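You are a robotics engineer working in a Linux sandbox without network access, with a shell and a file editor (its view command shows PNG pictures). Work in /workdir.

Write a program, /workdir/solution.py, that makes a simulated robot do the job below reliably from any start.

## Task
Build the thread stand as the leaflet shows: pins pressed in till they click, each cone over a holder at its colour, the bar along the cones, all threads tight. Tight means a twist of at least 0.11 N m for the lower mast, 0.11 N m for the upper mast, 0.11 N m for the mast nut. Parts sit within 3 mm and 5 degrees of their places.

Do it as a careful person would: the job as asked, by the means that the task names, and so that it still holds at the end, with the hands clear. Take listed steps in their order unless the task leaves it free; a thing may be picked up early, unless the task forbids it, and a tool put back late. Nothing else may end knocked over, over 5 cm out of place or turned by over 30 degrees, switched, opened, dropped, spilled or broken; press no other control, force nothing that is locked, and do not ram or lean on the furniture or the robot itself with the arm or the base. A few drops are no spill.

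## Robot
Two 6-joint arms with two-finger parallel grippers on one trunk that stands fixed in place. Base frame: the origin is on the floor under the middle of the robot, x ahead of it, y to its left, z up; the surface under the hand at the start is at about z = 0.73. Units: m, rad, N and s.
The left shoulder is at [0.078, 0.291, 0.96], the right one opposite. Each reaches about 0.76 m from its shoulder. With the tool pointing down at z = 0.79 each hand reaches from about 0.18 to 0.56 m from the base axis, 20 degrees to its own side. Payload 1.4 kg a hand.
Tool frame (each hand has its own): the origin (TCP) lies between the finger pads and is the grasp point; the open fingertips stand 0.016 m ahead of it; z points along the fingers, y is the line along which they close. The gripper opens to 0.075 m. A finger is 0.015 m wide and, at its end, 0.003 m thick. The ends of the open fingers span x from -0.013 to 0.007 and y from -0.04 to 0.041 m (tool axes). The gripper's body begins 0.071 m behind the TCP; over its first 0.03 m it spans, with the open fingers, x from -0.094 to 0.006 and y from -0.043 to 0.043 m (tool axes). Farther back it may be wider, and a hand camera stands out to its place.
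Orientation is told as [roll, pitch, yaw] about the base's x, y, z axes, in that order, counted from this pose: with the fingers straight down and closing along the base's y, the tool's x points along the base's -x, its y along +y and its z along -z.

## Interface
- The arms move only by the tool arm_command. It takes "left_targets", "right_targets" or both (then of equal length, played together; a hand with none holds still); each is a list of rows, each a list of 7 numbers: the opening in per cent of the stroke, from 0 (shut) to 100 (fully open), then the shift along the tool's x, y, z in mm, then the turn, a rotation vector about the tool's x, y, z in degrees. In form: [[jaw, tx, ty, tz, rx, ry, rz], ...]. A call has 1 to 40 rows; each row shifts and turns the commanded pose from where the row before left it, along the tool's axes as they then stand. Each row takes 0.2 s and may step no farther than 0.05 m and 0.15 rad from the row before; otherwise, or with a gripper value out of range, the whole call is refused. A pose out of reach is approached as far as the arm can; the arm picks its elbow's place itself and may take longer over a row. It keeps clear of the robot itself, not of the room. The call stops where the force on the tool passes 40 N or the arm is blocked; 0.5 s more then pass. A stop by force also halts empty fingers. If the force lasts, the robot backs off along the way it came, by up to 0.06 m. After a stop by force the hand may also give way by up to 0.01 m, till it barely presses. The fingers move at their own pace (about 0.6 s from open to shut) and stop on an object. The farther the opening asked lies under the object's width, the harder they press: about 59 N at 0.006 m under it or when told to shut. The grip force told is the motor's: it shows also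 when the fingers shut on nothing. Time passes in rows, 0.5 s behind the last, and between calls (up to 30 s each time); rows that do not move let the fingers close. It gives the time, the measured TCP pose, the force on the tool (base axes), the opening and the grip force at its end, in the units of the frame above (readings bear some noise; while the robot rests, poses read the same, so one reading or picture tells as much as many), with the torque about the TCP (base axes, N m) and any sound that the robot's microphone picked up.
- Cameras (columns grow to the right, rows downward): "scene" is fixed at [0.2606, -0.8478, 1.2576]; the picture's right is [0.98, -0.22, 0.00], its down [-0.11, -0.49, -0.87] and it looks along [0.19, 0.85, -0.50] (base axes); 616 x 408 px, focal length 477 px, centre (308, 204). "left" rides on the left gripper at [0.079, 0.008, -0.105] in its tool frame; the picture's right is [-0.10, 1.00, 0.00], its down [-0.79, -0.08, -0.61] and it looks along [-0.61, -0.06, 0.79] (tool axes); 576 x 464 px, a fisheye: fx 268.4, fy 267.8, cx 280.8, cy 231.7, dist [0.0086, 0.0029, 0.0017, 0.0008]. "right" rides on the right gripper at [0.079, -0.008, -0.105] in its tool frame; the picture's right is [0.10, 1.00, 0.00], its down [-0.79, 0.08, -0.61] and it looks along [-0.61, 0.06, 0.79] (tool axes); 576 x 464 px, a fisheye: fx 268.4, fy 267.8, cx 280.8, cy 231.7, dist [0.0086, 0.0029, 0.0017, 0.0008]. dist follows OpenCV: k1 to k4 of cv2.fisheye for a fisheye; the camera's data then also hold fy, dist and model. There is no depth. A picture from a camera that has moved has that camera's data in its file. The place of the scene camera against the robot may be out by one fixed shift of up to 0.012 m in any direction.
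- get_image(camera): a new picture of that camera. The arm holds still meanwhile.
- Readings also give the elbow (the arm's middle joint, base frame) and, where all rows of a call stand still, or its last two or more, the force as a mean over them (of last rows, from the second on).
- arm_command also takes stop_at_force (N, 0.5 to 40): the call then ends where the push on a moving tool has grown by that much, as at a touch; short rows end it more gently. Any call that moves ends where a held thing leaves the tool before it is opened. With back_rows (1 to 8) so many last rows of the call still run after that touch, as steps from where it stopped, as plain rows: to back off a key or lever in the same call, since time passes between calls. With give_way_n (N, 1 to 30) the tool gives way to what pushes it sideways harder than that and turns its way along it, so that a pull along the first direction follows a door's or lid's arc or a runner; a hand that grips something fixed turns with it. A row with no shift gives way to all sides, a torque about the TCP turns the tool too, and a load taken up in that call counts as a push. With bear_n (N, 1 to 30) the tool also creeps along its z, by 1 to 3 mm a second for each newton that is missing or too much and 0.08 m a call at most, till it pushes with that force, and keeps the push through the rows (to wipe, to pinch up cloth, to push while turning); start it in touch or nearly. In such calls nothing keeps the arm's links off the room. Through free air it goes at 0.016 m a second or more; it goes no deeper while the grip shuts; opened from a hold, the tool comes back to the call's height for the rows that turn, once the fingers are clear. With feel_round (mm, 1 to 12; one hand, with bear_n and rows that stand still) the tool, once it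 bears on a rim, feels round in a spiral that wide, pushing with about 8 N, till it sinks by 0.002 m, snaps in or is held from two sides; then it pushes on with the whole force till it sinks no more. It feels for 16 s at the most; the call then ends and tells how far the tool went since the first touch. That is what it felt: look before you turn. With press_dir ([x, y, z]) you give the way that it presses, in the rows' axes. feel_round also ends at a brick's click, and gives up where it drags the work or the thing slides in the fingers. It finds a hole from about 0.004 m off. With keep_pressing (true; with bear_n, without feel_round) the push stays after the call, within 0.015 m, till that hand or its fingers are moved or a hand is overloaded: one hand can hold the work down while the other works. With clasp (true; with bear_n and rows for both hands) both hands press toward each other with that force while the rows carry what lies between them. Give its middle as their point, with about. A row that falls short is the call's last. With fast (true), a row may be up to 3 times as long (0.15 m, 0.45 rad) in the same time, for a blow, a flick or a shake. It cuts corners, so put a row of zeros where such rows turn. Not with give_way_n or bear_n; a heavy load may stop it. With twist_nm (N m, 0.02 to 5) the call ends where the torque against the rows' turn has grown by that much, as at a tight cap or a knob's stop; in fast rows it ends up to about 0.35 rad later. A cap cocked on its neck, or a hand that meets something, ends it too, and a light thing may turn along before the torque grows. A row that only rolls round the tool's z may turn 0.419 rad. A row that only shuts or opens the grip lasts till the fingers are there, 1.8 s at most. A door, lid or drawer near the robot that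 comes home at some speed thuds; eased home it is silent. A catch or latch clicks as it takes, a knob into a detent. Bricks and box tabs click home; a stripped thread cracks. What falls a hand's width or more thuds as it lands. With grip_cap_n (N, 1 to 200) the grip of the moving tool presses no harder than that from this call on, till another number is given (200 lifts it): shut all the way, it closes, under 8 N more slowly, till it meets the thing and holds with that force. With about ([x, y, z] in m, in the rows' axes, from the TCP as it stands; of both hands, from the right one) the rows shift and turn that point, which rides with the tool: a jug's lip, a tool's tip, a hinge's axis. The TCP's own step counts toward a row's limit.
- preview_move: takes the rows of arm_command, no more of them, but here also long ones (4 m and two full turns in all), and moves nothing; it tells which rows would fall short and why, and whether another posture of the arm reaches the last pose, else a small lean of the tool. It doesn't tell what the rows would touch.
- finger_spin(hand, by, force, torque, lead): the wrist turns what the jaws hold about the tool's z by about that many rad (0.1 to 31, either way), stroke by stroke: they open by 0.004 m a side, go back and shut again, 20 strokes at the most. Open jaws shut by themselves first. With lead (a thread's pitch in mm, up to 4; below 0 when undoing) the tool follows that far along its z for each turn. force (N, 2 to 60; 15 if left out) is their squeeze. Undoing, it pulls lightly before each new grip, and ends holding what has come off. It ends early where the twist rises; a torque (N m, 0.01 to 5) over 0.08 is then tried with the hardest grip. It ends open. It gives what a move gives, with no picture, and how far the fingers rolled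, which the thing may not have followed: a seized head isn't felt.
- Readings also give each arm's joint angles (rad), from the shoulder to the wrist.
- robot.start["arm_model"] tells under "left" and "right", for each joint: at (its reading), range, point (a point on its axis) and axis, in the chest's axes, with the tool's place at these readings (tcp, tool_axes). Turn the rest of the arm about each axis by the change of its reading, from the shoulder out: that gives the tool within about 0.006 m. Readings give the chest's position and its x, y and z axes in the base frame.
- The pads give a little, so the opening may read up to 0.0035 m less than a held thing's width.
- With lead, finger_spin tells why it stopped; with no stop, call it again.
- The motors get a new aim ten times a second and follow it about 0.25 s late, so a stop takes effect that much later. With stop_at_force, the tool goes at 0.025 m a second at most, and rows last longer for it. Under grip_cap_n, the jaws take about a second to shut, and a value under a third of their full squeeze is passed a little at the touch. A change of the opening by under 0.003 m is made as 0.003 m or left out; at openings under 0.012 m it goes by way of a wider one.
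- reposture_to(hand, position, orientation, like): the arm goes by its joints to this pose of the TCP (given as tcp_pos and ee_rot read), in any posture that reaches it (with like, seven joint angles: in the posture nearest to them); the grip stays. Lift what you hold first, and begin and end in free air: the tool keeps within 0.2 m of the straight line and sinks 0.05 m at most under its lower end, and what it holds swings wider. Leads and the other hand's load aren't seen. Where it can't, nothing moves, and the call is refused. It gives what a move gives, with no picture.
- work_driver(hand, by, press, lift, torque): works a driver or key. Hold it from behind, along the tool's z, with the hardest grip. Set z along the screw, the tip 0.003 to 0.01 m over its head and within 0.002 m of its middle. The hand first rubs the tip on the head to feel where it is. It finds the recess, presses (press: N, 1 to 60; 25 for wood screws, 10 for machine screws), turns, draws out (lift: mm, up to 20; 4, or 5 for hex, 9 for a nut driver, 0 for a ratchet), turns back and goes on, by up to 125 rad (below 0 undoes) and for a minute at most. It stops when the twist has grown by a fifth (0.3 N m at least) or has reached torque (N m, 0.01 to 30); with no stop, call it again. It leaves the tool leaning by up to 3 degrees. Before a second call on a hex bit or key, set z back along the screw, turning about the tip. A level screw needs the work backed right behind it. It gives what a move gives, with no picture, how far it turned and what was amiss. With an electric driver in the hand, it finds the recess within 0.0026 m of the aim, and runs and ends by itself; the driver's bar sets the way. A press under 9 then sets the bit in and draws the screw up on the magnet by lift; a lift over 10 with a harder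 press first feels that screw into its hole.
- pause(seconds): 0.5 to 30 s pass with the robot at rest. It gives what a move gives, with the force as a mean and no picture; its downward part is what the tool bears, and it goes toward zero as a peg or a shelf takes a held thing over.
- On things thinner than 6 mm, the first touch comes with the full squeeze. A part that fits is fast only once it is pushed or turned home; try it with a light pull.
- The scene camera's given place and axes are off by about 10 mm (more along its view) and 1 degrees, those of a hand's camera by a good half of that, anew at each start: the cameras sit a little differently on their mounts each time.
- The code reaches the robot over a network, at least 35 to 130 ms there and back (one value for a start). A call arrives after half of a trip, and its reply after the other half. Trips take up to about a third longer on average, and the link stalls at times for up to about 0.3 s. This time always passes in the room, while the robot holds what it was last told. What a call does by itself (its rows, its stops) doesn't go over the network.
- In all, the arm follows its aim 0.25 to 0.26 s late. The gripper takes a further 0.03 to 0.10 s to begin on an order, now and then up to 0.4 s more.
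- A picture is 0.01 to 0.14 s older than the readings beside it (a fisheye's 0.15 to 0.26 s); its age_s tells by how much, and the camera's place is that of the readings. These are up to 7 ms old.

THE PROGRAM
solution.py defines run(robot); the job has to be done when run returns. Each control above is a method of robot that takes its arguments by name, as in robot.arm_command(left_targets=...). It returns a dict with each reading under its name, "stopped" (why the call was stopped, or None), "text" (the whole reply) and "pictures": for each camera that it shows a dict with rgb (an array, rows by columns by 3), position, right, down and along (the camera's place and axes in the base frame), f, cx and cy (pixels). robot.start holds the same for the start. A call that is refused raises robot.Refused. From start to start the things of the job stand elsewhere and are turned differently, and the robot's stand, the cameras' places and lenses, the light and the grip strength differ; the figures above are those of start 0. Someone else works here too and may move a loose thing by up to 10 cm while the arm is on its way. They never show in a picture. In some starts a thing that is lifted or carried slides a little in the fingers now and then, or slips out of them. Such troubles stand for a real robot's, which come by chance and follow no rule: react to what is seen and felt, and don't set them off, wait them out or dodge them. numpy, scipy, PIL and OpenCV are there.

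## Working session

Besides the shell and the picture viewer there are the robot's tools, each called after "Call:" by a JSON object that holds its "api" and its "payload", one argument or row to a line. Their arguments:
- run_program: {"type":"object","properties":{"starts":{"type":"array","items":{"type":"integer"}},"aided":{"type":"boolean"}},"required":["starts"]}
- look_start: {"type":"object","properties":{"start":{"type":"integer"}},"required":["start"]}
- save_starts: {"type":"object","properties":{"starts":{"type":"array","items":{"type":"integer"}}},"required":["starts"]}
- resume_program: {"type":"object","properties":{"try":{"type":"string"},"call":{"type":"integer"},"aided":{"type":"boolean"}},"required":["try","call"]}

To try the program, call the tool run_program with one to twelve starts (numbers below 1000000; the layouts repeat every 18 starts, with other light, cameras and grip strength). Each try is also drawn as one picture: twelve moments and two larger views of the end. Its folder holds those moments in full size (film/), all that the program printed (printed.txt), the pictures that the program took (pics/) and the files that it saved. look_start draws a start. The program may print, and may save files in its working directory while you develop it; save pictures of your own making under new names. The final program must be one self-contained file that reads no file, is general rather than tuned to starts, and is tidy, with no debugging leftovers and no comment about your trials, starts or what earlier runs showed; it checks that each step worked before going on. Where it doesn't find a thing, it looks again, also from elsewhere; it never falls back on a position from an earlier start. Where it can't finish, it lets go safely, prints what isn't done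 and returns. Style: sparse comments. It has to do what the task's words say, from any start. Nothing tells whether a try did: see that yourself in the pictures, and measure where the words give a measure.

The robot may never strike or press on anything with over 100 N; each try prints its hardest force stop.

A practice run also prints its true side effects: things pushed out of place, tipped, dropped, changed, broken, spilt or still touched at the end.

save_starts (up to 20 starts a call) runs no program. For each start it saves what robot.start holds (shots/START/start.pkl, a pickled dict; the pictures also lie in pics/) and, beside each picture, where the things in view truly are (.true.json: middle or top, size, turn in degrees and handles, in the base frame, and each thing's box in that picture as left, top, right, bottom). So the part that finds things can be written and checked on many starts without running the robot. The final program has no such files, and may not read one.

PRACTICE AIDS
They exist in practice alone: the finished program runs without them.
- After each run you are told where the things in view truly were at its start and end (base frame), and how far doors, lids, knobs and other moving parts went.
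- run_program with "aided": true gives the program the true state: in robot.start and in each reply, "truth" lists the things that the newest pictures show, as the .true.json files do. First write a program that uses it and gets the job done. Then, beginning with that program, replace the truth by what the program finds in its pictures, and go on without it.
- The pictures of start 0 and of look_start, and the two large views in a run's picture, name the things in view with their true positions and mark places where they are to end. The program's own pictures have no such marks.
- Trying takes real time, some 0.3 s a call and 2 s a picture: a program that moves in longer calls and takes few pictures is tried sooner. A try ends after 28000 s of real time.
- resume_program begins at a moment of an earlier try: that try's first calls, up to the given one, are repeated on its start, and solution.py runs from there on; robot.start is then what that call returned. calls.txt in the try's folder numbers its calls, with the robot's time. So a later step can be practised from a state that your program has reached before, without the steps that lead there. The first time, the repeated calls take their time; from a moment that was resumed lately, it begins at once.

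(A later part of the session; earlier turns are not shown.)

```bash
cd /workdir && cat src/50_plan.py src/60_job.py
```

```text
# ---------------------------------------------------------------- keeping clear

CHEST = [Thing("slab", Block(0.335, 0.87, 0, 0.14), flat(0, 0)), Thing("pole", Block(0.12, 0.08, 0, 0.7), flat(0, 0))]
# The work area: a wall may stand to its left, other things to its right, the leaflet leans back from its far end,
# and the table may stop at its near end.
Bounds = namedtuple("Bounds", "left right far near", defaults=[0.0])


def apart(moving, still):
    """How far each sphere of an arm, in each of its postures, is from the other arm."""
    (X, r), ([Y], s) = moving, still
    return (np.sqrt(np.maximum((X ** 2).sum(-1)[..., None] + (Y ** 2).sum(-1) - 2 * X @ Y.T, 0)) - s).min(-1) - r


class Room:
    """What one arm has to keep clear of."""

    def __init__(self, arm, other, things, bounds, width=None, load=True):
        self.arm, self.bounds, self.width, self.load = arm, bounds, width, load
        self.things = CHEST + [t for t in things if t is not arm.held and (not other or t is not other.held)]
        self.solids, self.other = Solids(self.things), other.balls(other.q) if other else None

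    def plus(self, things):
        self.things = self.things + things
        self.solids = Solids(self.things)
        return self

    def clearance(self, Q):
        X, r = self.arm.balls(Q, self.width, self.load)
        gap = X[..., 2] - TABLE
        low = (gap < 0.34) | (X[..., 0] < 0.15)
        gap[low] = np.minimum(gap[low], self.solids.distance(X[low]))
        left, right, far, _ = self.bounds
        beside = np.maximum(X[..., 1] - right, X[..., 2] - TABLE - 0.28)
        behind = np.maximum(0.8 * (far - X[..., 0]) + 0.58 * (X[..., 2] - TABLE), X[..., 2] - TABLE - 0.28)
        gap = np.min([gap, left - X[..., 1], beside, behind], axis=0)
        own = np.concatenate([X[:, :3], np.tile(self.arm.kin.foot + np.outer([0, 0.04], UP), (len(X), 1, 1))], 1)
        gap[:, 12:] = np.minimum(gap[:, 12:], norm(X[:, 12:, None] - own[:, None], axis=-1).min(-1) - 0.055)
        if self.other:
            gap = np.minimum(gap, apart((X, 0), self.other) - 0.035)
        return (gap - r).min(-1)

    def above(self, q):
        """Some postures that lift the hand from where q has it."""
        T = self.arm.kin.fk(q)
        out = unit(T[:3, 3] * (1, 1, 0) - self.arm.kin.foot * (1, 1, 0))
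        for rise, back in ((0.03, 0), (0.07, 0), (0.13, 0), (0.2, 0.03), (0.03, 0.06), (0.1, 0.08), (0.2, 0.12)):
            for tip in (0, 0.15, 0.3, 0.5):
                lifted = self.arm.kin.ik(pose(rotv(np.cross(out, UP) * tip) @ T[:3, :3],
                                              T[:3, 3] + rise * UP - back * out), 0.05)
                if lifted is not None:
                    yield lifted
                    break

    def detours(self, ends, count):
        """Postures high up between two others; for a wide search also ones round about each of these."""
        kin, rng = self.arm.kin, np.random.default_rng(count)
        a, b = kin.fk(ends)[:, :3, 3]
        for _ in range(count):
            p = a + rng.random() * (b - a) + rng.normal(0, 0.07, 3)
            p[2] = rng.uniform(0.95, 1.2)
            yield kin.ik(tool_pose(p, self.arm.bearing(p) + rng.normal(0, 0.4), rng.uniform(0.2, 1.1)), 0.05)
        for q in list(ends) * (count - 40):
            T = kin.fk(q + rng.normal(0, 0.03, 6) / REACH)
            yield kin.ik(shift(0, 0, rng.uniform(0, 0.12)) @ T @ shift(0, 0, -rng.uniform(0, 0.12)), 0.05)

    def hazard(self, nodes):
        """For the way between any two postures, how readily the load would go off the table if it fell."""
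        P = tf(self.arm.grip, self.arm.held.shape.middle)
        P = (self.arm.kin.fk(nodes) @ np.r_[P, 1])[:, :3] - (self.bounds.near, 0, TABLE)
        P = np.linspace(P[:, None], P[None], 7)
        return (1 / (1 + np.exp(P[..., 0] / (0.02 + 0.12 * np.abs(P[..., 2]))))).mean(0)

    def route(self, goal, margin=0.025, count=40):
        """Waypoints to a posture, or None; a load is kept well over the table."""
        kin = self.arm.kin
        ends = np.array([self.arm.q, goal])
        tips, given = kin.fk(ends)[:, :3, 3], self.clearance(ends) - 0.002

        def free(a, b):
            Q = np.linspace(a, b, int(np.abs(a - b) @ REACH / 0.012) + 2)
            away = norm(kin.fk(Q)[:, None, :3, 3] - tips, axis=-1)
            need = np.minimum((given + 0.12 * away).min(1), margin)
            return all(np.all(self.clearance(Q[k::4]) >= need[k::4]) for k in range(min(4, len(Q))))

        if free(*ends):
            return [goal]
        nodes = [*ends, *self.above(ends[0]), *self.above(goal), *self.detours(ends, count)]
        nodes = np.array([q for q in nodes if q is not None])
        nodes = nodes[(np.arange(len(nodes)) < 2) | (self.clearance(nodes) > min(given.min(), margin))]
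        weight = 1 + 12 * self.hazard(nodes) if self.arm.held else 1
        cost, checked = np.abs(nodes[:, None] - nodes) @ REACH * weight + 0.1, {(0, 1): False}
        cost[0, 1] = cost[1, 0] = 0
        for _ in range(10 * count):
            before = dijkstra(cost, indices=0, return_predecessors=True)[1]
            if before[1] < 0:
                return None
            path = [1]
            while path[0]:
                path.insert(0, before[path[0]])
            for a, b in zip(path, path[1:]):
                if (a, b) not in checked:
                    checked[a, b] = checked[b, a] = free(nodes[a], nodes[b])
                if not checked[a, b]:
                    cost[a, b] = cost[b, a] = 0
                    break
            else:
                return list(nodes[path[1:]])
        return None




# ---------------------------------------------------------------- moving and looking

# Where a hand goes for an overview: x, y to its own side, z, heading to its own side, tilt.
SURVEY = ((0.27, 0.12, 1.01, -0.1, 0.05), (0.4, 0.12, 1.05, -0.1, 0.55), (0.39, 0.33, 1.05, 0.05, 0.5),
          (0.28, 0.33, 1.02, 0.25, 0.05))
# Where it rests: x, z, tilt.
RESTS = ((0.33, 1.03, 0.4), (0.35, 1.15, 0.7), (0.35, 1.3, 1.1))
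UNSEEN = Thing("unseen parts", Block(0.7, 1.3, 0, 0.15), flat(0.52, 0))


class Worker:
    def __init__(self, robot):
        self.robot = robot
        self.arms = self.left, self.right = Arm(robot, "left"), Arm(robot, "right")
        self.base = Thing("cone stand base", Base(), flat(0.6, 0, math.pi / 2))
        self.things, self.sightings, self.ground, self.pending, self.unsure = [], [], None, None, True
        self.attempt, self.site, self.emptied, self.dropped, self.earlier = 0, None, set(), set(), []
        X, r = self.left.balls(self.left.q)
        self.bounds = Bounds(max(0.47, (X[0, :, 1] + r).max() + 0.01), -0.6, 0.55)

    def other(self, arm):
        return self.right if arm is self.left else self.left

    def room(self, arm, but=(), alone=False, **hand):
        things = [t for t in self.things if t not in but] + [UNSEEN] * self.unsure
        return Room(arm, None if alone else self.other(arm), things, self.bounds, **hand)

    def go(self, arm, q):
        if arm.adrift:
            arm.realign()
        efforts = () if q is None else ((0.025, 40), (0.025, 100), (0.016, 200))
        route = next(filter(None, (self.room(arm).route(q, *effort) for effort in efforts)), None)
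        if route is None:
            arm.barred += [] if q is None else [q]
            raise Trouble(f"the {arm.name} hand has no free way")
        if not arm.follow(route, 0.025 if arm.held else 0.04):
            raise Trouble(f"the {arm.name} arm was stopped on its way")

    def rest(self, arm, spare=None):
        """Parks an arm; higher up if the other one needs room for the posture spare."""
        side = np.sign(arm.kin.foot[1])
        for x, z, tilt in RESTS:
            q = arm.solve(tool_pose((x, 0.35 * side, z + 0.02 * bool(arm.held)), 0.15 * side, tilt))
            if spare is None or apart(arm.balls(q), self.other(arm).balls(spare)).min() > 0.09:
                break
        if np.abs(q - arm.q).max() > 0.1:
            self.go(arm, q)

    def visit(self, arm, T):
        """Takes a hand to the pose T, with the other one out of its way."""
        q = arm.solve(T)
        self.rest(self.other(arm), q)
        self.go(arm, q)

    def look(self, arm):
        view = View(self.robot.get_image(camera=arm.name)["pictures"][arm.name])
        view.arm, view.q, view.way = arm, arm.q, arm.way
        view.hands = [(a, a.q, a.way, a.width, a.held, a.grip) for a in self.arms]
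        for a in self.arms:
            if a.held:
                a.held.T = a.T @ a.grip
        self.cover(view)
        return view

    def cover(self, view):
        """Poses a view by the newest calibration, and notes what hides what in it."""
        view.T, view.covers = view.arm.cal.tool(view.q, view.way) @ view.arm.cal.mount, []
        places = {thing: thing.T for thing in self.things}
        for arm, q, way, width, held, grip in view.hands:
            view.cover("hand", arm.cal.tool(q, way), finger_slices(width))
            if held:
                places[held] = arm.cal.tool(q, way) @ grip
        for thing, T in places.items():
            view.cover(thing, T, thing.shape.slices)

    def survey(self, offset=0.0):
        """Pictures of the whole work area from high up."""
        views = []
        for arm in self.arms:
            if arm.held:
                continue
            self.rest(self.other(arm))
            side, arm.jaw = np.sign(arm.kin.foot[1]), STROKE
            for x, y, z, heading, tilt in SURVEY:
                for lift in (0, 0.06):
                    p = (x + offset / 2 - lift, (y - offset) * side, z + lift)
                    q = arm.solve(tool_pose(p, (heading + 3 * offset) * side, tilt + lift))
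                    if q is not None and self.room(arm).clearance(q)[0] > 0.03:
                        self.go(arm, q)
                        views.append(self.look(arm))
                        break
        return views

    def vantage(self, arm, thing, liking, nearest=0.2):
        """A posture with a free, slanting view of a thing; liking rates the bearing of the line of sight."""
        rng, room, other = np.random.default_rng(2), self.room(arm), self.other(arm)
        X = tf(thing.T, np.outer([0.05, 0.3, 0.55], thing.shape.height * UP))
        solids = Solids([t for t in self.things
                         if t is not thing and (t.seat is None or norm((t.p - thing.p)[:2]) > 0.01)])
        hand, radii = other.balls(other.q, load=False)
        options, bearing = [], arm.bearing(thing.p)
        for _ in range(400):
            way, slope = bearing + rng.uniform(-1.2, 1.2), rng.uniform(0.55, 1.1)
            distance, above, aside = rng.uniform(nearest, nearest + 0.12), rng.uniform(0.3, 0.6), rng.uniform(-0.5, 0.5)
            merit = liking(way) + 0.6 * slope - 2.5 * distance - 0.2 * abs(aside) - 0.2 * abs(way - bearing)
            eye = X[1] - distance * rotv([0, 0, way]) @ (math.sin(slope), 0, -math.cos(slope))
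            T = tool_pose((0, 0, 0), way + aside, slope - 0.66 + above)
            options.append((merit, eye, shift(*(eye - tf(T, arm.cal.mount[:3, 3]))) @ T))
        for _, eye, T in sorted(options, key=lambda option: -option[0]):
            q = arm.solve(T, 0.1)
            rays = np.linspace(X, np.tile(eye, (3, 1)), 25)[3:].reshape(-1, 3)
            if q is not None and room.clearance(q)[0] > 0.03 and solids.distance(rays).min() > 0.003 \
                    and (norm(rays[:, None] - hand[0], axis=-1) - radii).min() > 0 and room.route(q):
                return q
        return None

    def joined(self, thing):
        """A thing and what moves with it: the base's fast parts, or a part's rack and the other parts in that."""
        if thing is self.base:
            return [thing] + [t for t in self.things if t.seat is not None and t.shape in FAST]
        return [thing] + [t for t in self.things
                          if thing.slot and t is not thing and thing.slot[0] in (t.name, t.slot and t.slot[0])]

    def refit(self, thing, view, slack=0.003, turn=0.02, doubt=1.0):
        """Fits a resting thing near where it is held to be."""
        cov = thing.doubt(slack, 0.0002, 0.001, turn)
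        return Fit([view], self.joined(thing), thing.T, cov + camera_doubt(view, thing.T, 0.001 * doubt, 0.004 * doubt))

    def move_base(self, T):
        self.base.T = flat(*T[:2, 3], yaw_of(T))
        for thing in self.things:
            if thing.seat is not None:
                thing.T = self.base.T @ thing.seat

    def spot_base(self, view):
        """The base's fits, either way round, in a view whose pose is only roughly known."""
        for _, T in itertools.islice(standing([view], bare_table([view]), self.base.shape, "plate"), 1):
            for yaw in (0, math.pi):
                guess = flat(*T[:2, 3], yaw_of(T) % math.pi + yaw)
                for scale in (1, 0.7, 0.4):
                    ray = np.r_[unit(tf(inv(guess), view.T[:3, 3])), 0, 0, 0]
                    cov = spread(0.012, 0.004, 0.002, 0.04, 0.035, 0.03) + np.outer(ray, ray) * 0.03 ** 2
                    fit = Fit([view], [self.base], guess, cov * scale ** 2)
                    guess = fit.T
                yield fit

    def find_base(self):
        """Finds the base in an overview and takes a first measure of the arms' errors from it."""
        for offset in (0, 0.07, -0.05):
            self.things = []
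            found = [(view, fits) for view in self.survey(offset) for fits in [list(self.spot_base(view))] if fits]
            way = int(np.argmax([sum(fits[k].score ** 4 * fits[k].count for _, fits in found) for k in (0, 1)]))
            dev_note(self, "base", " ".join("%s%.2f/%.2f" % (v.arm.name[0], f[way].score, f[1 - way].score) for v, f in found))  #dev
            found = [(view, fits[way]) for view, fits in found if fits[way].score > 0.6 and fits[way].count > 150]
            if {view.arm for view, _ in found} == set(self.arms):
                break
        else:
            raise Trouble("the base isn't in sight")
        for view, fit in found:
            self.base.T = fit.T
        self.base.shape.order = label_order([(view, fit.T) for view, fit in found])
        self.things, self.sightings = [self.base], [Sighting(view, fit, 0) for view, fit in found]
        self.move_base(calibrate(self.arms, self.sightings)[0])
        far = tf(self.base.T, corners(-0.195, 0.195, -0.055, 0.055, 0))[:, 0].max() + 0.04
        self.bounds = self.bounds._replace(far=max(far, self.bounds.far))

    def calibration_looks(self, arm, count):
        """Postures with the base in view that tell most about the arm's errors."""
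        rng, room, found = np.random.default_rng(len(self.sightings)), self.room(arm), []
        for _ in range(500):
            aim = tf(self.base.T, (rng.uniform(-0.1, 0.1), rng.uniform(-0.04, 0.04), PLATE))
            T = tool_pose(aim, arm.bearing(aim) + rng.uniform(-1.4, 1.4), rng.uniform(0, 0.8))
            T = T @ twist([0, 0, 0, rng.uniform(-0.25, 0.25), 0, 0])
            ray = T[:3, :3] @ (-0.4, 0, 0.92)
            T[:3, 3] = aim - ray * (rng.uniform(0.87, 1.0) - aim[2]) / max(-ray[2], 0.45)
            q = arm.solve(T, 0.1) if ray[2] < -0.45 else None
            if q is not None and room.clearance(q)[0] > 0.04:
                camera, J = arm.cal.camera(q, 0)
                found.append((q, np.diag([1000] * 3 + [300] * 3) @ adjoint(inv(camera)) @ J))
        H, chosen = np.diag(Calibration.SIGMA ** -2), []
        for _ in range(min(count, len(found))):
            cov = np.linalg.inv(H)
            q, J = found.pop(int(np.argmax([np.linalg.det(np.eye(6) + J @ cov @ J.T) for _, J in found])))
            H += J.T @ J
            chosen.append(q)
        while chosen:
            yield chosen.pop(int(np.argmin(np.abs(np.array(chosen) - arm.q) @ REACH)))

    def calibrate(self, count, doubt):
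        """Looks at the base from many sides to learn the arms' errors."""
        group, fresh = len(self.sightings), []
        for arm in self.arms:
            self.rest(self.other(arm))
            arm.jaw, views = STROKE, []
            for q in self.calibration_looks(arm, count):
                self.go(arm, q)
                views.append(self.look(arm))
                fit = self.refit(self.base, views[-1], 0.004, doubt=doubt)
                if fit.score > 0.5 and fit.count > 100:
                    fresh.append(Sighting(views[-1], fit, group))
            if sum(s.view.arm is arm for s in fresh) < 0.6 * count:
                raise Trouble("the base isn't where it was")
            if arm.cal.tips is None:
                arm.cal.tips = fingertips(views)
        place = calibrate(self.arms, self.sightings + fresh)[group]
        dev_note(self, "misfits", np.array([s.misfit for s in self.sightings + fresh]))  #dev
        if np.percentile([s.misfit for s in fresh], 75) > 8:
            raise Trouble("the base has moved meanwhile")
        self.sightings += fresh
        self.move_base(place)
        self.base.shape.order = label_order([(s.view, s.view.T @ s.seen) for s in self.sightings])

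    def count(self, name):
        return sum(t.name == name for t in self.things)

    def admit(self, views, kind, T, slack, slot=None):
        """Adds a thing to those known if its edges show near the pose T; fainter ones do where it is expected."""
        if self.count(kind.name) >= kind.count:
            return
        thing = Thing(kind.name, kind.shape, T)
        thing.slot, expected = slot, kind.paint == "wood" or slot and slot not in self.emptied
        score, found, _ = confirm(views, thing, slack)
        thing.T = T if slot else rested(found, T)
        core = tf(thing.T, thing.shape.core)
        if kind.paint == "steel":
            painted = evidence(views, core, "dark", None)[0].mean() < 0.4
        else:
            painted = evidence(views, core, kind.paint)[0].mean() > 0.2
        free = all(Solids([t]).distance(core).min() > 0 for t in self.things
                   if t.shape in HOLDS and (t.seat is None or t.shape is thing.shape))
        if slot: dev_note(self, "slot", kind.name, slot, slot in self.emptied, score)  #dev
        if score > (0.3 if expected else 0.48) and painted and free:
            self.things.append(thing)
            dev_found(self, thing, score)  #dev
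            for view in views:
                self.cover(view)

    def list_things(self, views):
        """Finds the racks and the parts that are neither in the stand nor in a hand."""
        racks = [t for t in self.things if t.shape in (PIN_RACK, MAST_RACK)]
        sure = (self.base, self.left.held, self.right.held)
        self.things = [t for t in self.things if t in sure or t.seat is not None]
        for view in views:
            self.cover(view)
        bare = bare_table(views)
        self.locate_base(views, bare)
        if self.pending and not (self.left.held or self.right.held):
            name, seat = self.pending
            for rise in (0, 0.003, 0.006, 0.009) if KINDS[name].shape in (PIN, *THREADED) else (0,):
                self.admit(views, KINDS[name], self.base.T @ shift(seat.x, AXIS_Y, seat.z + rise), 0.0015)
        for kind in KINDS.values():
            if kind.shape in SLOTS:
                rack, places, foot = SLOTS[kind.shape]
                for T, x in itertools.product([t.T for t in self.things if t.name == rack], places):
                    self.admit(views, kind, T @ shift(x, 0, foot), 0.003, (rack, x))
            elif self.count(kind.name) < kind.count and (kind.count > 1 or kind.name not in self.dropped):
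                allowed = np.array(list(map(Solids(self.things).distance, cells_at(0.005)))) > 0.005
                for _, T in itertools.islice(standing(views, bare, kind.shape, kind.paint, allowed), kind.count + 4):
                    self.admit(views, kind, T, 0.007)
            self.things += [t for t in racks if t.name == kind.name and not self.count(t.name)]

    def locate_base(self, views, bare):
        score, T, _ = confirm(views, self.base, 0.004, 0.15)
        if score < 0.45:
            fast = [t for t in self.things if t.seat is not None]
            for view in views:
                view.covers = [c for c in view.covers if c[1] is not self.base and c[1] not in fast]
            for _, T in itertools.islice(standing(views, bare, self.base.shape, "plate"), 1):
                self.move_base(flat(*T[:2, 3], yaw_of(self.base.T) + wrap(yaw_of(T) - yaw_of(self.base.T), math.pi)))
            for view in views:
                self.cover(view)
            score, T, _ = confirm(views, self.base, 0.01, 0.15)
        dev_note(self, "base found", score, untwist(inv(self.base.T) @ T) * MM)  #dev
        if score < 0.35:
            raise Trouble("the base isn't in sight")
        self.move_base(T)
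        for view in views:
            self.cover(view)

    def missing(self):
        return [kind.name for kind in KINDS.values() if self.count(kind.name) < kind.count]

    def could_be(self, thing):
        """Whether nothing else is in a part's place."""
        return Solids(self.things).distance(tf(thing.T, thing.shape.inner)).min() > -0.002

    def guesses(self, views, kind):
        """What may be a missing part, however it came to rest, best first; what showed earlier on counts against it."""
        seen = volume(views, kind.paint, self.base) - np.maximum(volume(self.earlier, kind.paint, self.base), 0)
        top, found = relief(self.things), []
        inside = (CELLS[..., 0] < self.bounds.far + 0.03) & (CELLS[..., 1] > self.bounds.right + 0.03)
        known = np.float32(np.maximum(bare_table(views), top > 0) * inside)
        for shape in [kind.shape] + [EDGEWISE] * (kind.shape is BAR):
            for vote, T in resting(seen, top, known, shape):
                thing = Thing(kind.name, shape, T)
                thing.under = [self.base] * int(lookup(top, tf(T, shape.inner)[:, :2]).max() > 0)
                score, thing.T, _ = confirm(views, thing, 0.007)
                if self.could_be(thing) and (shape in (BAR, EDGEWISE) or thing.middle[2] < TABLE + 0.05 + shape.size):
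                    found.append((score + 0.5 * vote - max(confirm(self.earlier, thing, 0.001)[0] - 0.35, 0), thing))
        found.sort(key=lambda guess: -guess[0])
        for value, thing in found[:6]: dev_note(self, "guess", thing.name, value, thing.middle * 1000, lean_of(thing.T) / DEG)  #dev
        return [thing for value, thing in found if value > 0.35]

    def look_closely(self, thing):
        views, known = [], self.things
        self.things = known + [thing]
        try:
            for aside in (-0.8, 0.8):
                for arm in sorted((a for a in self.arms if not a.held), key=lambda a: a.span(thing.p)):
                    self.rest(self.other(arm))
                    arm.jaw, wish = STROKE, arm.bearing(thing.p) + aside
                    q = self.vantage(arm, thing, lambda way: 0.5 * math.cos(way - wish), 0.15)
                    if q is not None:
                        self.go(arm, q)
                        views.append(self.look(arm))
                        break
        finally:
            self.things = known
        for view in views:
            self.cover(view)
        return views

    def search(self, views, kind, guesses):
        """Looks from near by whether a missing part is where it is guessed to be, and how it lies."""
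        for _ in range(5):
            guesses = [t for t in guesses if t.name == kind.name and self.could_be(t)]
            if not guesses or self.count(kind.name) >= kind.count:
                return
            first = guesses[0]
            rivals = [t for t in guesses if norm(t.middle - first.middle) < 0.012 + 0.3 * first.shape.size]
            guesses, close = [t for t in guesses if t not in rivals], self.look_closely(first) or views
            lying = kind.shape in THREADED and abs(first.T[2, 2]) < 0.7
            rivals = rivals[:5] + [first.reversed(way) for way in (-0.018, -0.008, 0.004) if lying]
            fits = [(*confirm(close, thing, 0.005), thing) for thing in rivals]
            for score, T, merit, thing in fits: dev_note(self, "close", thing.name, score, merit, tf(T, thing.shape.middle) * 1000, T[:3, 2])  #dev
            score, T, _, thing = max(fits, key=lambda fit: fit[2])
            for view in close: dev_fit(self, "close", thing, view, Fit([view], [thing], T, camera_doubt(view, T, 0.001, 0.002), False))  #dev
            thing.T = T if thing.fallen else flat(*T[:2, 3], yaw_of(T), T[2, 3])
            if score > (0.36 if kind.shape is NUT else 0.47) and self.could_be(thing):
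                self.things.append(thing)
                for view in views:
                    self.cover(view)

    def take_stock(self):
        """Looks where everything is, and again from elsewhere while something is missing."""
        views, former = [], [t for t in self.things if t.shape in HOLDS and t.seat is None]
        for offset in (0, 0.07, -0.05):
            views = views[-8:] + self.survey(offset)
            self.list_things(views)
            dev_note(self, "missing", self.missing())  #dev
            if not self.missing():
                self.earlier = views[-8:]
            for kind in [KINDS[name] for name in sorted(self.missing(), key=lambda name: name not in self.dropped)]:
                self.search(views, kind, former)
                if offset and kind.shape in HOLDS and kind.name in self.missing():
                    self.search(views, kind, self.guesses(views, kind))
            former = [t for t in self.things if t.shape in HOLDS and t.seat is None]
            if not self.missing():
                break
        if self.ground is None:
            X = np.vstack([tf(t.T, t.shape.balls[:, :3]) for t in self.things])
            self.ground = cv2.convexHull(np.float32(X[:, :2]))
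            self.bounds = Bounds(max(self.bounds.left, X[:, 1].max() + 0.07), min(X[:, 1].min() - 0.08, -0.6),
                                 max(self.bounds.far, X[:, 0].max() + 0.03), X[:, 0].min() - 0.03)
        self.unsure = False

    def check_things(self, view):
        """Makes sure that the view shows no bare table where a thing should be; repeated overviews overrule it."""
        for thing in self.things if self.attempt < 3 else ():
            paint = KINDS[thing.name].paint if thing.name in KINDS else None
            if paint not in (None, "steel") and thing.shape is not LOWER and thing.seat is None \
                    and thing not in (self.left.held, self.right.held) and norm(thing.p - view.T[:3, 3]) < 0.45:
                seen, told = evidence([view], tf(thing.T, thing.shape.core), paint, but=[thing, *thing.under])
                if told.sum() >= 2 and seen.sum() / told.sum() < -0.25:
                    raise Trouble(f"the {thing.name} has been moved")
```

```bash
cd /workdir && cat src/70_handle.py
```

```text
# ---------------------------------------------------------------- picking and placing

Plan = namedtuple("Plan", "merit arm thing grip T gape", defaults=[None] * 5)
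NO_PLAN = Plan(-np.inf)
TILTS = (0.35, 0.5, 0.62, 0.72, 0.8, 0.88, 0.98)
LOW_TILTS = (0.17, 0, -0.15, -0.3, -0.45)


def nominal_grip(shape, tilt, height=None):
    hold = HOLDS[shape]
    return inv(tool_pose((-hold.back, 0, height or hold.height), 0, tilt))


def tilt_of(grip):
    return math.atan2(grip[2, 0], -grip[2, 2])


def hand_pose(grip, p, heading):
    """The hand's pose that stands a part at p."""
    return flat(p[0], p[1], heading, p[2]) @ inv(grip)


def setting(thing, grip):
    """How a part is let go to stand: one that had fallen may lean so far that it still comes down on its foot."""
    shape = thing.shape
    if shape is EDGEWISE:
        return pose(rotv([0.9, 0, 0]), (0, 0.008, 0.009))
    if not thing.fallen or shape in (BAR, *FAST):
        return np.eye(4)
    limit, tilt = 0.6 * math.atan2(shape.outline[0, 0], shape.middle[2]), tilt_of(grip)
    return stance(shape, np.clip(tilt - np.clip(tilt, -0.2, 0.75), -limit, limit))


def clear_height(shape):
    """How far the hand has to rise for its fingers to be over a part."""
    return shape.height - HOLDS[shape].height + 0.032


def hover(shape, seat):
    """How far over its seat a part is brought; a long one may have slid down in the fingers on the way."""
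    return seat.entry - seat.z + (0.015 if shape in (BAR, NUT, HOLDER) else 0.027)


def seated(base, seat):
    return base @ shift(seat.x, AXIS_Y, seat.z)


class Handler(Worker):
    def loose(self, name):
        return [t for t in self.things if t.name == name and t.seat is None]

    def stud(self, T=None):
        return tf(self.base.T if T is None else T, (0, AXIS_Y, BOSS))

    def handy(self):
        return self.stud() - (0.15, 0, 0)

    def on_mate(self, thing):
        """Whether this is the part that is being fitted, and it sits on its mate."""
        if not self.pending or thing.name != self.pending[0] or lean_of(thing.T) > 0.3:
            return False
        seat, (x, y, z) = self.pending[1], tf(inv(self.base.T), thing.p)
        return math.hypot(x - seat.x, y - AXIS_Y) < 0.006 + seat.play and seat.z - 0.005 < z < seat.entry - 0.003

    @contextlib.contextmanager
    def supposing(self, things):
        """For planning as if these were the things on the table and both hands were empty."""
        known, held = self.things, (self.left.held, self.right.held)
        self.things, self.left.held, self.right.held = things, None, None
        try:
            yield
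        finally:
            self.things, (self.left.held, self.right.held) = known, held

    def headings(self, arm, shape, T):
        if isinstance(shape, Tinted):
            return [yaw_of(T), yaw_of(T) + math.pi]
        return arm.bearing(T[:3, 3]) + np.arange(-90, 91, 15) * DEG

    def reach(self, room, T, rise):
        """The merit of the hand's pose T and of the way down to it."""
        arm = room.arm
        ends = [arm.solve(raised(T, dz), 0.04 if arm.held else 0.07) for dz in (rise, 0.008, 0)]
        if any(q is None for q in ends) or any(np.abs(ends[0] - q) @ REACH < 0.06 for q in arm.barred):
            return -np.inf
        gaps = room.clearance([*np.linspace(ends[0], ends[1], int(rise / 0.02) + 2), ends[2]])
        if min(gaps[:-1].min() - 0.004, gaps[-1]) <= (-0.005 if arm.held else 0):
            return -np.inf
        return 1 - max(1 - gaps[:-1].min() / 0.014, 0) - max(0.9 - ends[0][2], 0)

    def approach(self, room, grip, p, headings, rise):
        """The merit of the best heading for the hand at a part that stands at p and over it, and that heading."""
        best, bearing = (-np.inf, None), room.arm.bearing(p)
        for heading in sorted(headings, key=lambda h: abs(wrap(h - bearing))):
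            cost = 0.15 * abs(wrap(heading - bearing))
            if 1 - cost < best[0]:
                break
            merit = self.reach(room, hand_pose(grip, p, heading), rise) - cost
            if merit > best[0]:
                best = (merit, heading)
        return best

    def swing(self, room, grip, p):
        """The headings, clockwise, through which the hand can turn a part that stands at p."""
        arm, ends = room.arm, []
        for way in (1, -1):
            turn = -0.1
            while turn < 1.15:
                q = arm.solve(hand_pose(grip, p, arm.bearing(p) + way * (turn + 0.1)), 0.1)
                if q is None or room.clearance(q)[0] < 0.008:
                    break
                turn += 0.1
            ends.append(arm.bearing(p) + way * turn)
        return ends

    def room_at(self, arm, thing, p, **hand):
        """The room for a hand with a part at p, without the part and what it is fitted onto."""
        mates = [t for t in self.things if t.seat is not None and t.shape is not CONE and norm((t.p - p)[:2]) < 0.01]
        hand = {"alone": True, "width": HOLDS[thing.shape].gape, "load": False, **hand}
        room = self.room(arm, [thing, *mates], **hand)
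        return room.plus([Thing(t.name, BAR, raised(t.T, -0.01)) for t in mates if t.shape is BAR and t is not thing])

    def placing(self, arm, thing, grip, goal, rise):
        """The merit of setting a part down at the pose goal, and the heading for it."""
        p, headings = goal[:3, 3], self.headings(arm, thing.shape, goal)
        room = self.room_at(arm, thing, p)
        if p[2] < TABLE + 0.003:
            return self.approach(room, grip @ inv(setting(thing, grip)), p, headings, rise)
        merit, heading = self.approach(room, grip, p, headings, rise)
        if heading is not None and thing.shape in THREADED:
            first, last = self.swing(room, grip, p)
            merit = merit - max(1.8 - (first - last), 0) if first - last > 0.6 else -np.inf
        return merit, heading

    def plan(self, things, goal=None, rise=0.03):
        """The best way to take one of these parts to the pose goal (with None: just to take it)."""
        best = NO_PLAN
        for arm, tilt in itertools.product(self.arms, TILTS + LOW_TILTS):
            shape, merit = things[0].shape, 1 - 0.5 * tilt if tilt in TILTS else 0.45 + 0.3 * tilt
            grip = nominal_grip(shape, tilt)
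            near = [t for t in things if arm.span(t.p) < 0.74]
            if arm.held or not near or merit + 1 < best.merit:
                continue
            if goal is not None:
                merit += self.placing(arm, things[0], grip, goal, rise)[0] - 1
            for thing in near:
                if merit + 1 > best.merit:
                    value, heading = self.approach(self.room_at(arm, thing, thing.p), grip, thing.p,
                                                   self.headings(arm, shape, thing.T), clear_height(shape))
                    if merit + value > best.merit:
                        T = flat(*thing.p[:2], heading, thing.p[2])
                        best = Plan(merit + value, arm, thing, grip, T, HOLDS[shape].gape)
        return best

    def sight(self, thing, view):
        """Where a resting thing is, as the hand that took this view sees it."""
        fit = self.refit(thing, view)
        if fit.score < 0.5:
            wide = self.refit(thing, view, 0.009, 0.05)
            fit = wide if wide.score > fit.score + 0.1 else fit
        dev_fit(self, "sight", thing, view, fit)  #dev
        if fit.score < (0.2 if self.attempt else 0.3):
            raise Trouble(f"the {thing.name} isn't where it was")
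        return fit.T

    def close_on(self, arm, thing, grip, short):
        """Brings the open fingers round a part, stopping first a little short of it, and shuts them."""
        T, gape = thing.T @ inv(grip), arm.jaw
        arm.slide(T @ short)
        if arm.settle(T, 0.0013, tries=8, upright=0.8) > 0.005:
            raise Trouble(f"the {arm.name} hand doesn't get to the {thing.name}")
        arm.set_jaw(0)
        dev_note(self, "gripped", arm.width * 1000, arm.squeeze, untwist(inv(T) @ arm.T) * MM)  #dev
        excess = 0.012 if thing.fallen or thing.shape in (CONE, HOLDER) else 0.003
        if not -0.0065 < arm.width - HOLDS[thing.shape].across < excess:
            arm.set_jaw(gape)
            raise Trouble(f"the fingers missed the {thing.name}")
        found = inv(arm.T) @ thing.T
        pitch = untwist(found @ inv(grip))[4]
        arm.held, arm.grip = thing, pose(rotv([0, pitch, 0]) @ grip[:3, :3], found[:3, 3] * (1, 0, 1))

    def grasp(self, plan):
        _, arm, thing, grip, T, gape = plan
        arm.jaw = gape
        self.visit(arm, raised(T @ inv(grip), clear_height(thing.shape)))
        view = self.look(arm)
        self.check_things(view)
        move = self.sight(thing, view) @ inv(thing.T)
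        for other in self.joined(thing)[1:]:
            other.T = rested(move @ other.T, other.T)
        T = move @ T
        thing.T = T if thing.fallen else flat(*T[:2, 3], yaw_of(T), T[2, 3])
        self.close_on(arm, thing, grip, shift(*0.004 * (grip @ inv(T))[:3, 2]))
        return view

    def pick(self, plan):
        self.grasp(plan)
        self.emptied.add(plan.thing.slot)
        plan.thing.slot = None
        plan.arm.slide(raised(plan.arm.T, 0.035 if plan.thing.shape is PIN else 0.028), learn=False)

    def fit_held(self, arm, view, grip, slide=0.0008, turn=0.012, across=0.001):
        """Fits the held part near a grip; the other hand's view has a doubt of its own, which is left out again."""
        A, T = adjoint(inv(grip)), arm.T @ grip
        cov = A @ spread(across, 0.0005, across, 0.004, turn, 0.004) @ A.T + spread(0, 0, slide, 0, 0, 0)
        total = cov + camera_doubt(view, T, 0.0015, 0.004) * (view.arm is not arm)
        fit = Fit([view], [arm.held], T, total)
        fit.grip = grip @ twist(cov @ np.linalg.solve(total, untwist(inv(T) @ fit.T)))
        return fit

    def side_view(self, arm):
        """The other hand's picture of the held part, taken along the line on which the fingers close."""
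        other, across = self.other(arm), yaw_of(arm.T @ pose(DOWN)) + math.pi / 2
        q = None if other.held else self.vantage(other, arm.held, lambda way: abs(math.cos(way - across)))
        if q is None:
            return None
        self.go(other, q)
        view = self.look(other)
        self.rest(other, arm.q)
        return view

    def regard_held(self, arm, view, doubtful=False):
        """Measures how the part sits in the fingers; if it may have slid or turned, the other hand looks as well."""
        thing, grip = arm.held, arm.grip
        best = self.fit_held(arm, view, grip)
        slid = max((self.fit_held(arm, view, grip @ shift(0, 0, -way), 0.003) for way in (0.007, 0.014, 0.021, 0.028)),
                   key=lambda fit: fit.merit)
        dev_fit(self, "held %.1f %.1f" % (slid.merit - best.merit, (inv(grip) @ slid.grip)[2, 3] * 1000), thing, view, best)  #dev
        if slid.merit > best.merit + 2 + 0.03 * best.count:
            best, doubtful = slid, True
        side = self.side_view(arm) if doubtful or best.score < 0.35 else None
        if side:
            pairs = []
            for way, pitch in itertools.product((-0.006, 0, 0.008, 0.016, 0.024), np.arange(-3, 4) * 0.12):
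                guess = twist([0, 0, 0, 0, pitch, 0]) @ grip @ shift(0, 0, -way)
                far = self.fit_held(arm, side, guess, 0.003, 0.05, 0.002)
                pairs.append((far.merit - abs(way) / 0.012 - abs(pitch) / 0.15, far))
            pairs = [(merit + near.merit, far, near) for merit, far in sorted(pairs, key=lambda pair: -pair[0])[:6]
                     for near in [self.fit_held(arm, view, far.grip, 0.002, 0.008)]]
            _, far, near = max(pairs, key=lambda pair: pair[0])
            dev_fit(self, "side", thing, side, far)  #dev
            dev_fit(self, "again", thing, view, near)  #dev
            if far.score > 0.4 and far.share > 0.3 and far.count > 20 and near.score > 0.35:
                best = near
        if best.score > 0.25:
            arm.grip = best.grip
            thing.T = arm.T @ arm.grip

    def release(self, arm):
        thing = arm.held
        thing.T = arm.T @ arm.grip
        arm.held = None
        arm.set_jaw(HOLDS[thing.shape].gape)
        self.back_off(arm, clear_height(thing.shape))

    def back_off(self, arm, rise):
        start, ahead = arm.T, unit(arm.T[:3, 2] * LEVEL)
        for way in (UP, UP - 0.4 * ahead, UP - ahead, -start[:3, 2]):
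            path = [arm.solve(shift(*(share * rise * way)) @ start, 0.05) for share in (0.25, 0.5, 0.75, 1)]
            if path[-1] is not None:
                return arm.follow([q for q in path if q is not None], 0.012)
        return arm.follow([arm.q + arm.kin.sign * (0, -2 * rise, 0, 0, 0, 0)], 0.012)

    def put_down(self, arm, goal):
        """Stands the held part on the table."""
        thing = arm.held
        heading = self.placing(arm, thing, arm.grip, goal, 0.03)[1]
        if heading is None:
            raise Trouble(f"the {thing.name} can't be put down there")
        goal = flat(*goal[:2, 3], heading) @ setting(thing, arm.grip)
        self.visit(arm, raised(goal, 0.03) @ inv(arm.grip))
        self.regard_held(arm, self.look(arm))
        arm.slide(raised(goal, 0.003) @ inv(arm.grip))
        arm.slide(raised(goal, -0.002) @ inv(arm.grip), 0.003, push=(tf(arm.grip, thing.shape.middle), -1.5 * UP))
        self.release(arm)
        thing.T = flat(*thing.p[:2], heading)
        thing.shape, thing.fallen, thing.relayed, thing.under = KINDS[thing.name].shape, False, False, []
        thing.T = rested(self.sight(thing, self.look(arm)), thing.T)
        self.dropped.discard(thing.name)

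    def on_table(self, X, margin=0.0):
        """Whether points lie within the ground on which things were found."""
        return np.array([cv2.pointPolygonTest(self.ground, (float(x), float(y)), True) >= margin
                         for x, y in np.reshape(X, (-1, 3))[:, :2]]).reshape(np.shape(X)[:-1])

    def free_spots(self, thing, wish, keep_free=(), tight=False):
        """Poses on the table with room for a part, the nearest to wish first."""
        solids = Solids([t for t in self.things if t is not thing] + list(keep_free) + CHEST)
        pitch, margin, beyond = (0.015, 0.015, 0.012) if tight else (0.025, 0.025, 0)
        grid = np.mgrid[0.2:0.7:pitch, -0.55:0.55:pitch].reshape(2, -1).T
        grid = np.c_[grid, np.full(len(grid), TABLE)]
        grid = grid[self.on_table(grid, -beyond) & (solids.distance(grid + 0.008 * UP) > margin + 0.005)]
        balls, given = thing.shape.balls[thing.shape.balls[:, 2] < 0.02], []
        for p in grid[np.argsort(norm((grid - wish)[:, :2], axis=1))]:
            for yaw in np.arange(12) * 15 * DEG if isinstance(thing.shape, Tinted) else [0]:
                T = flat(*p[:2], yaw)
                X, ends = tf(T, balls[:, :3]), tf(T, np.outer((-1, 1), (thing.shape.radius, 0, 0)))
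                if all(norm(ends - other, axis=1).max() >= 1.6 * pitch for other in given) \
                        and (solids.distance(X) - balls[:, 3]).min() > margin \
                        and self.on_table(X[::5], -0.02 - beyond).all():
                    given.append(ends)
                    yield T

    def prospect(self, thing, spot, seat=None):
        """The merit of taking a part from the pose spot to its seat, with the stand as it will be by then."""
        part, site = Thing(thing.name, KINDS[thing.name].shape, spot), self.base.T if self.site is None else self.site
        earlier = list(SEATS)[:list(SEATS).index(part.shape)]
        things = [t for t in self.things if t not in (self.base, thing) and t.shape not in earlier]
        things += [Thing("part", shape, seated(site, s), np.eye(4)) for shape in earlier for s in SEATS[shape]]
        with self.supposing(things + [Thing("base", self.base.shape, site)]):
            if seat or part.shape in (BAR, NUT):
                seat = seat or SEATS[part.shape][0]
                return self.plan([part], seated(site, seat), hover(part.shape, seat)).merit
            return self.plan([part]).merit - 0.2

    def parking(self, thing, wish, keep_free=(), seat=None):
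        """A free spot near wish from which a part can later be taken to its seat, and the plan for getting it there."""
        holder, best = [arm for arm in self.arms if arm.held is thing], (-np.inf, None, None)
        for tight in (False, True):
            for judged, spot in enumerate(self.free_spots(thing, wish, keep_free, tight), 1):
                if holder:
                    there = Plan(self.placing(holder[0], thing, holder[0].grip, spot, 0.03)[0], holder[0], thing)
                else:
                    there = self.plan([thing], spot)
                if there.merit + 0.6 > best[0]:
                    merit = min(self.prospect(thing, spot, seat), there.merit + 0.6) - 0.3 * tight
                    best = max(best, (merit, spot, there), key=lambda option: option[0])
                if best[0] > 1.3 - 0.03 * judged or judged > 80:
                    break
            if best[0] > 0.3:
                break
        dev_note(self, "aside", thing.name, best[0], best[1] is not None and (best[1][:3, 3], yaw_of(best[1]), best[2].arm.name))  #dev
        return best[1:]
```

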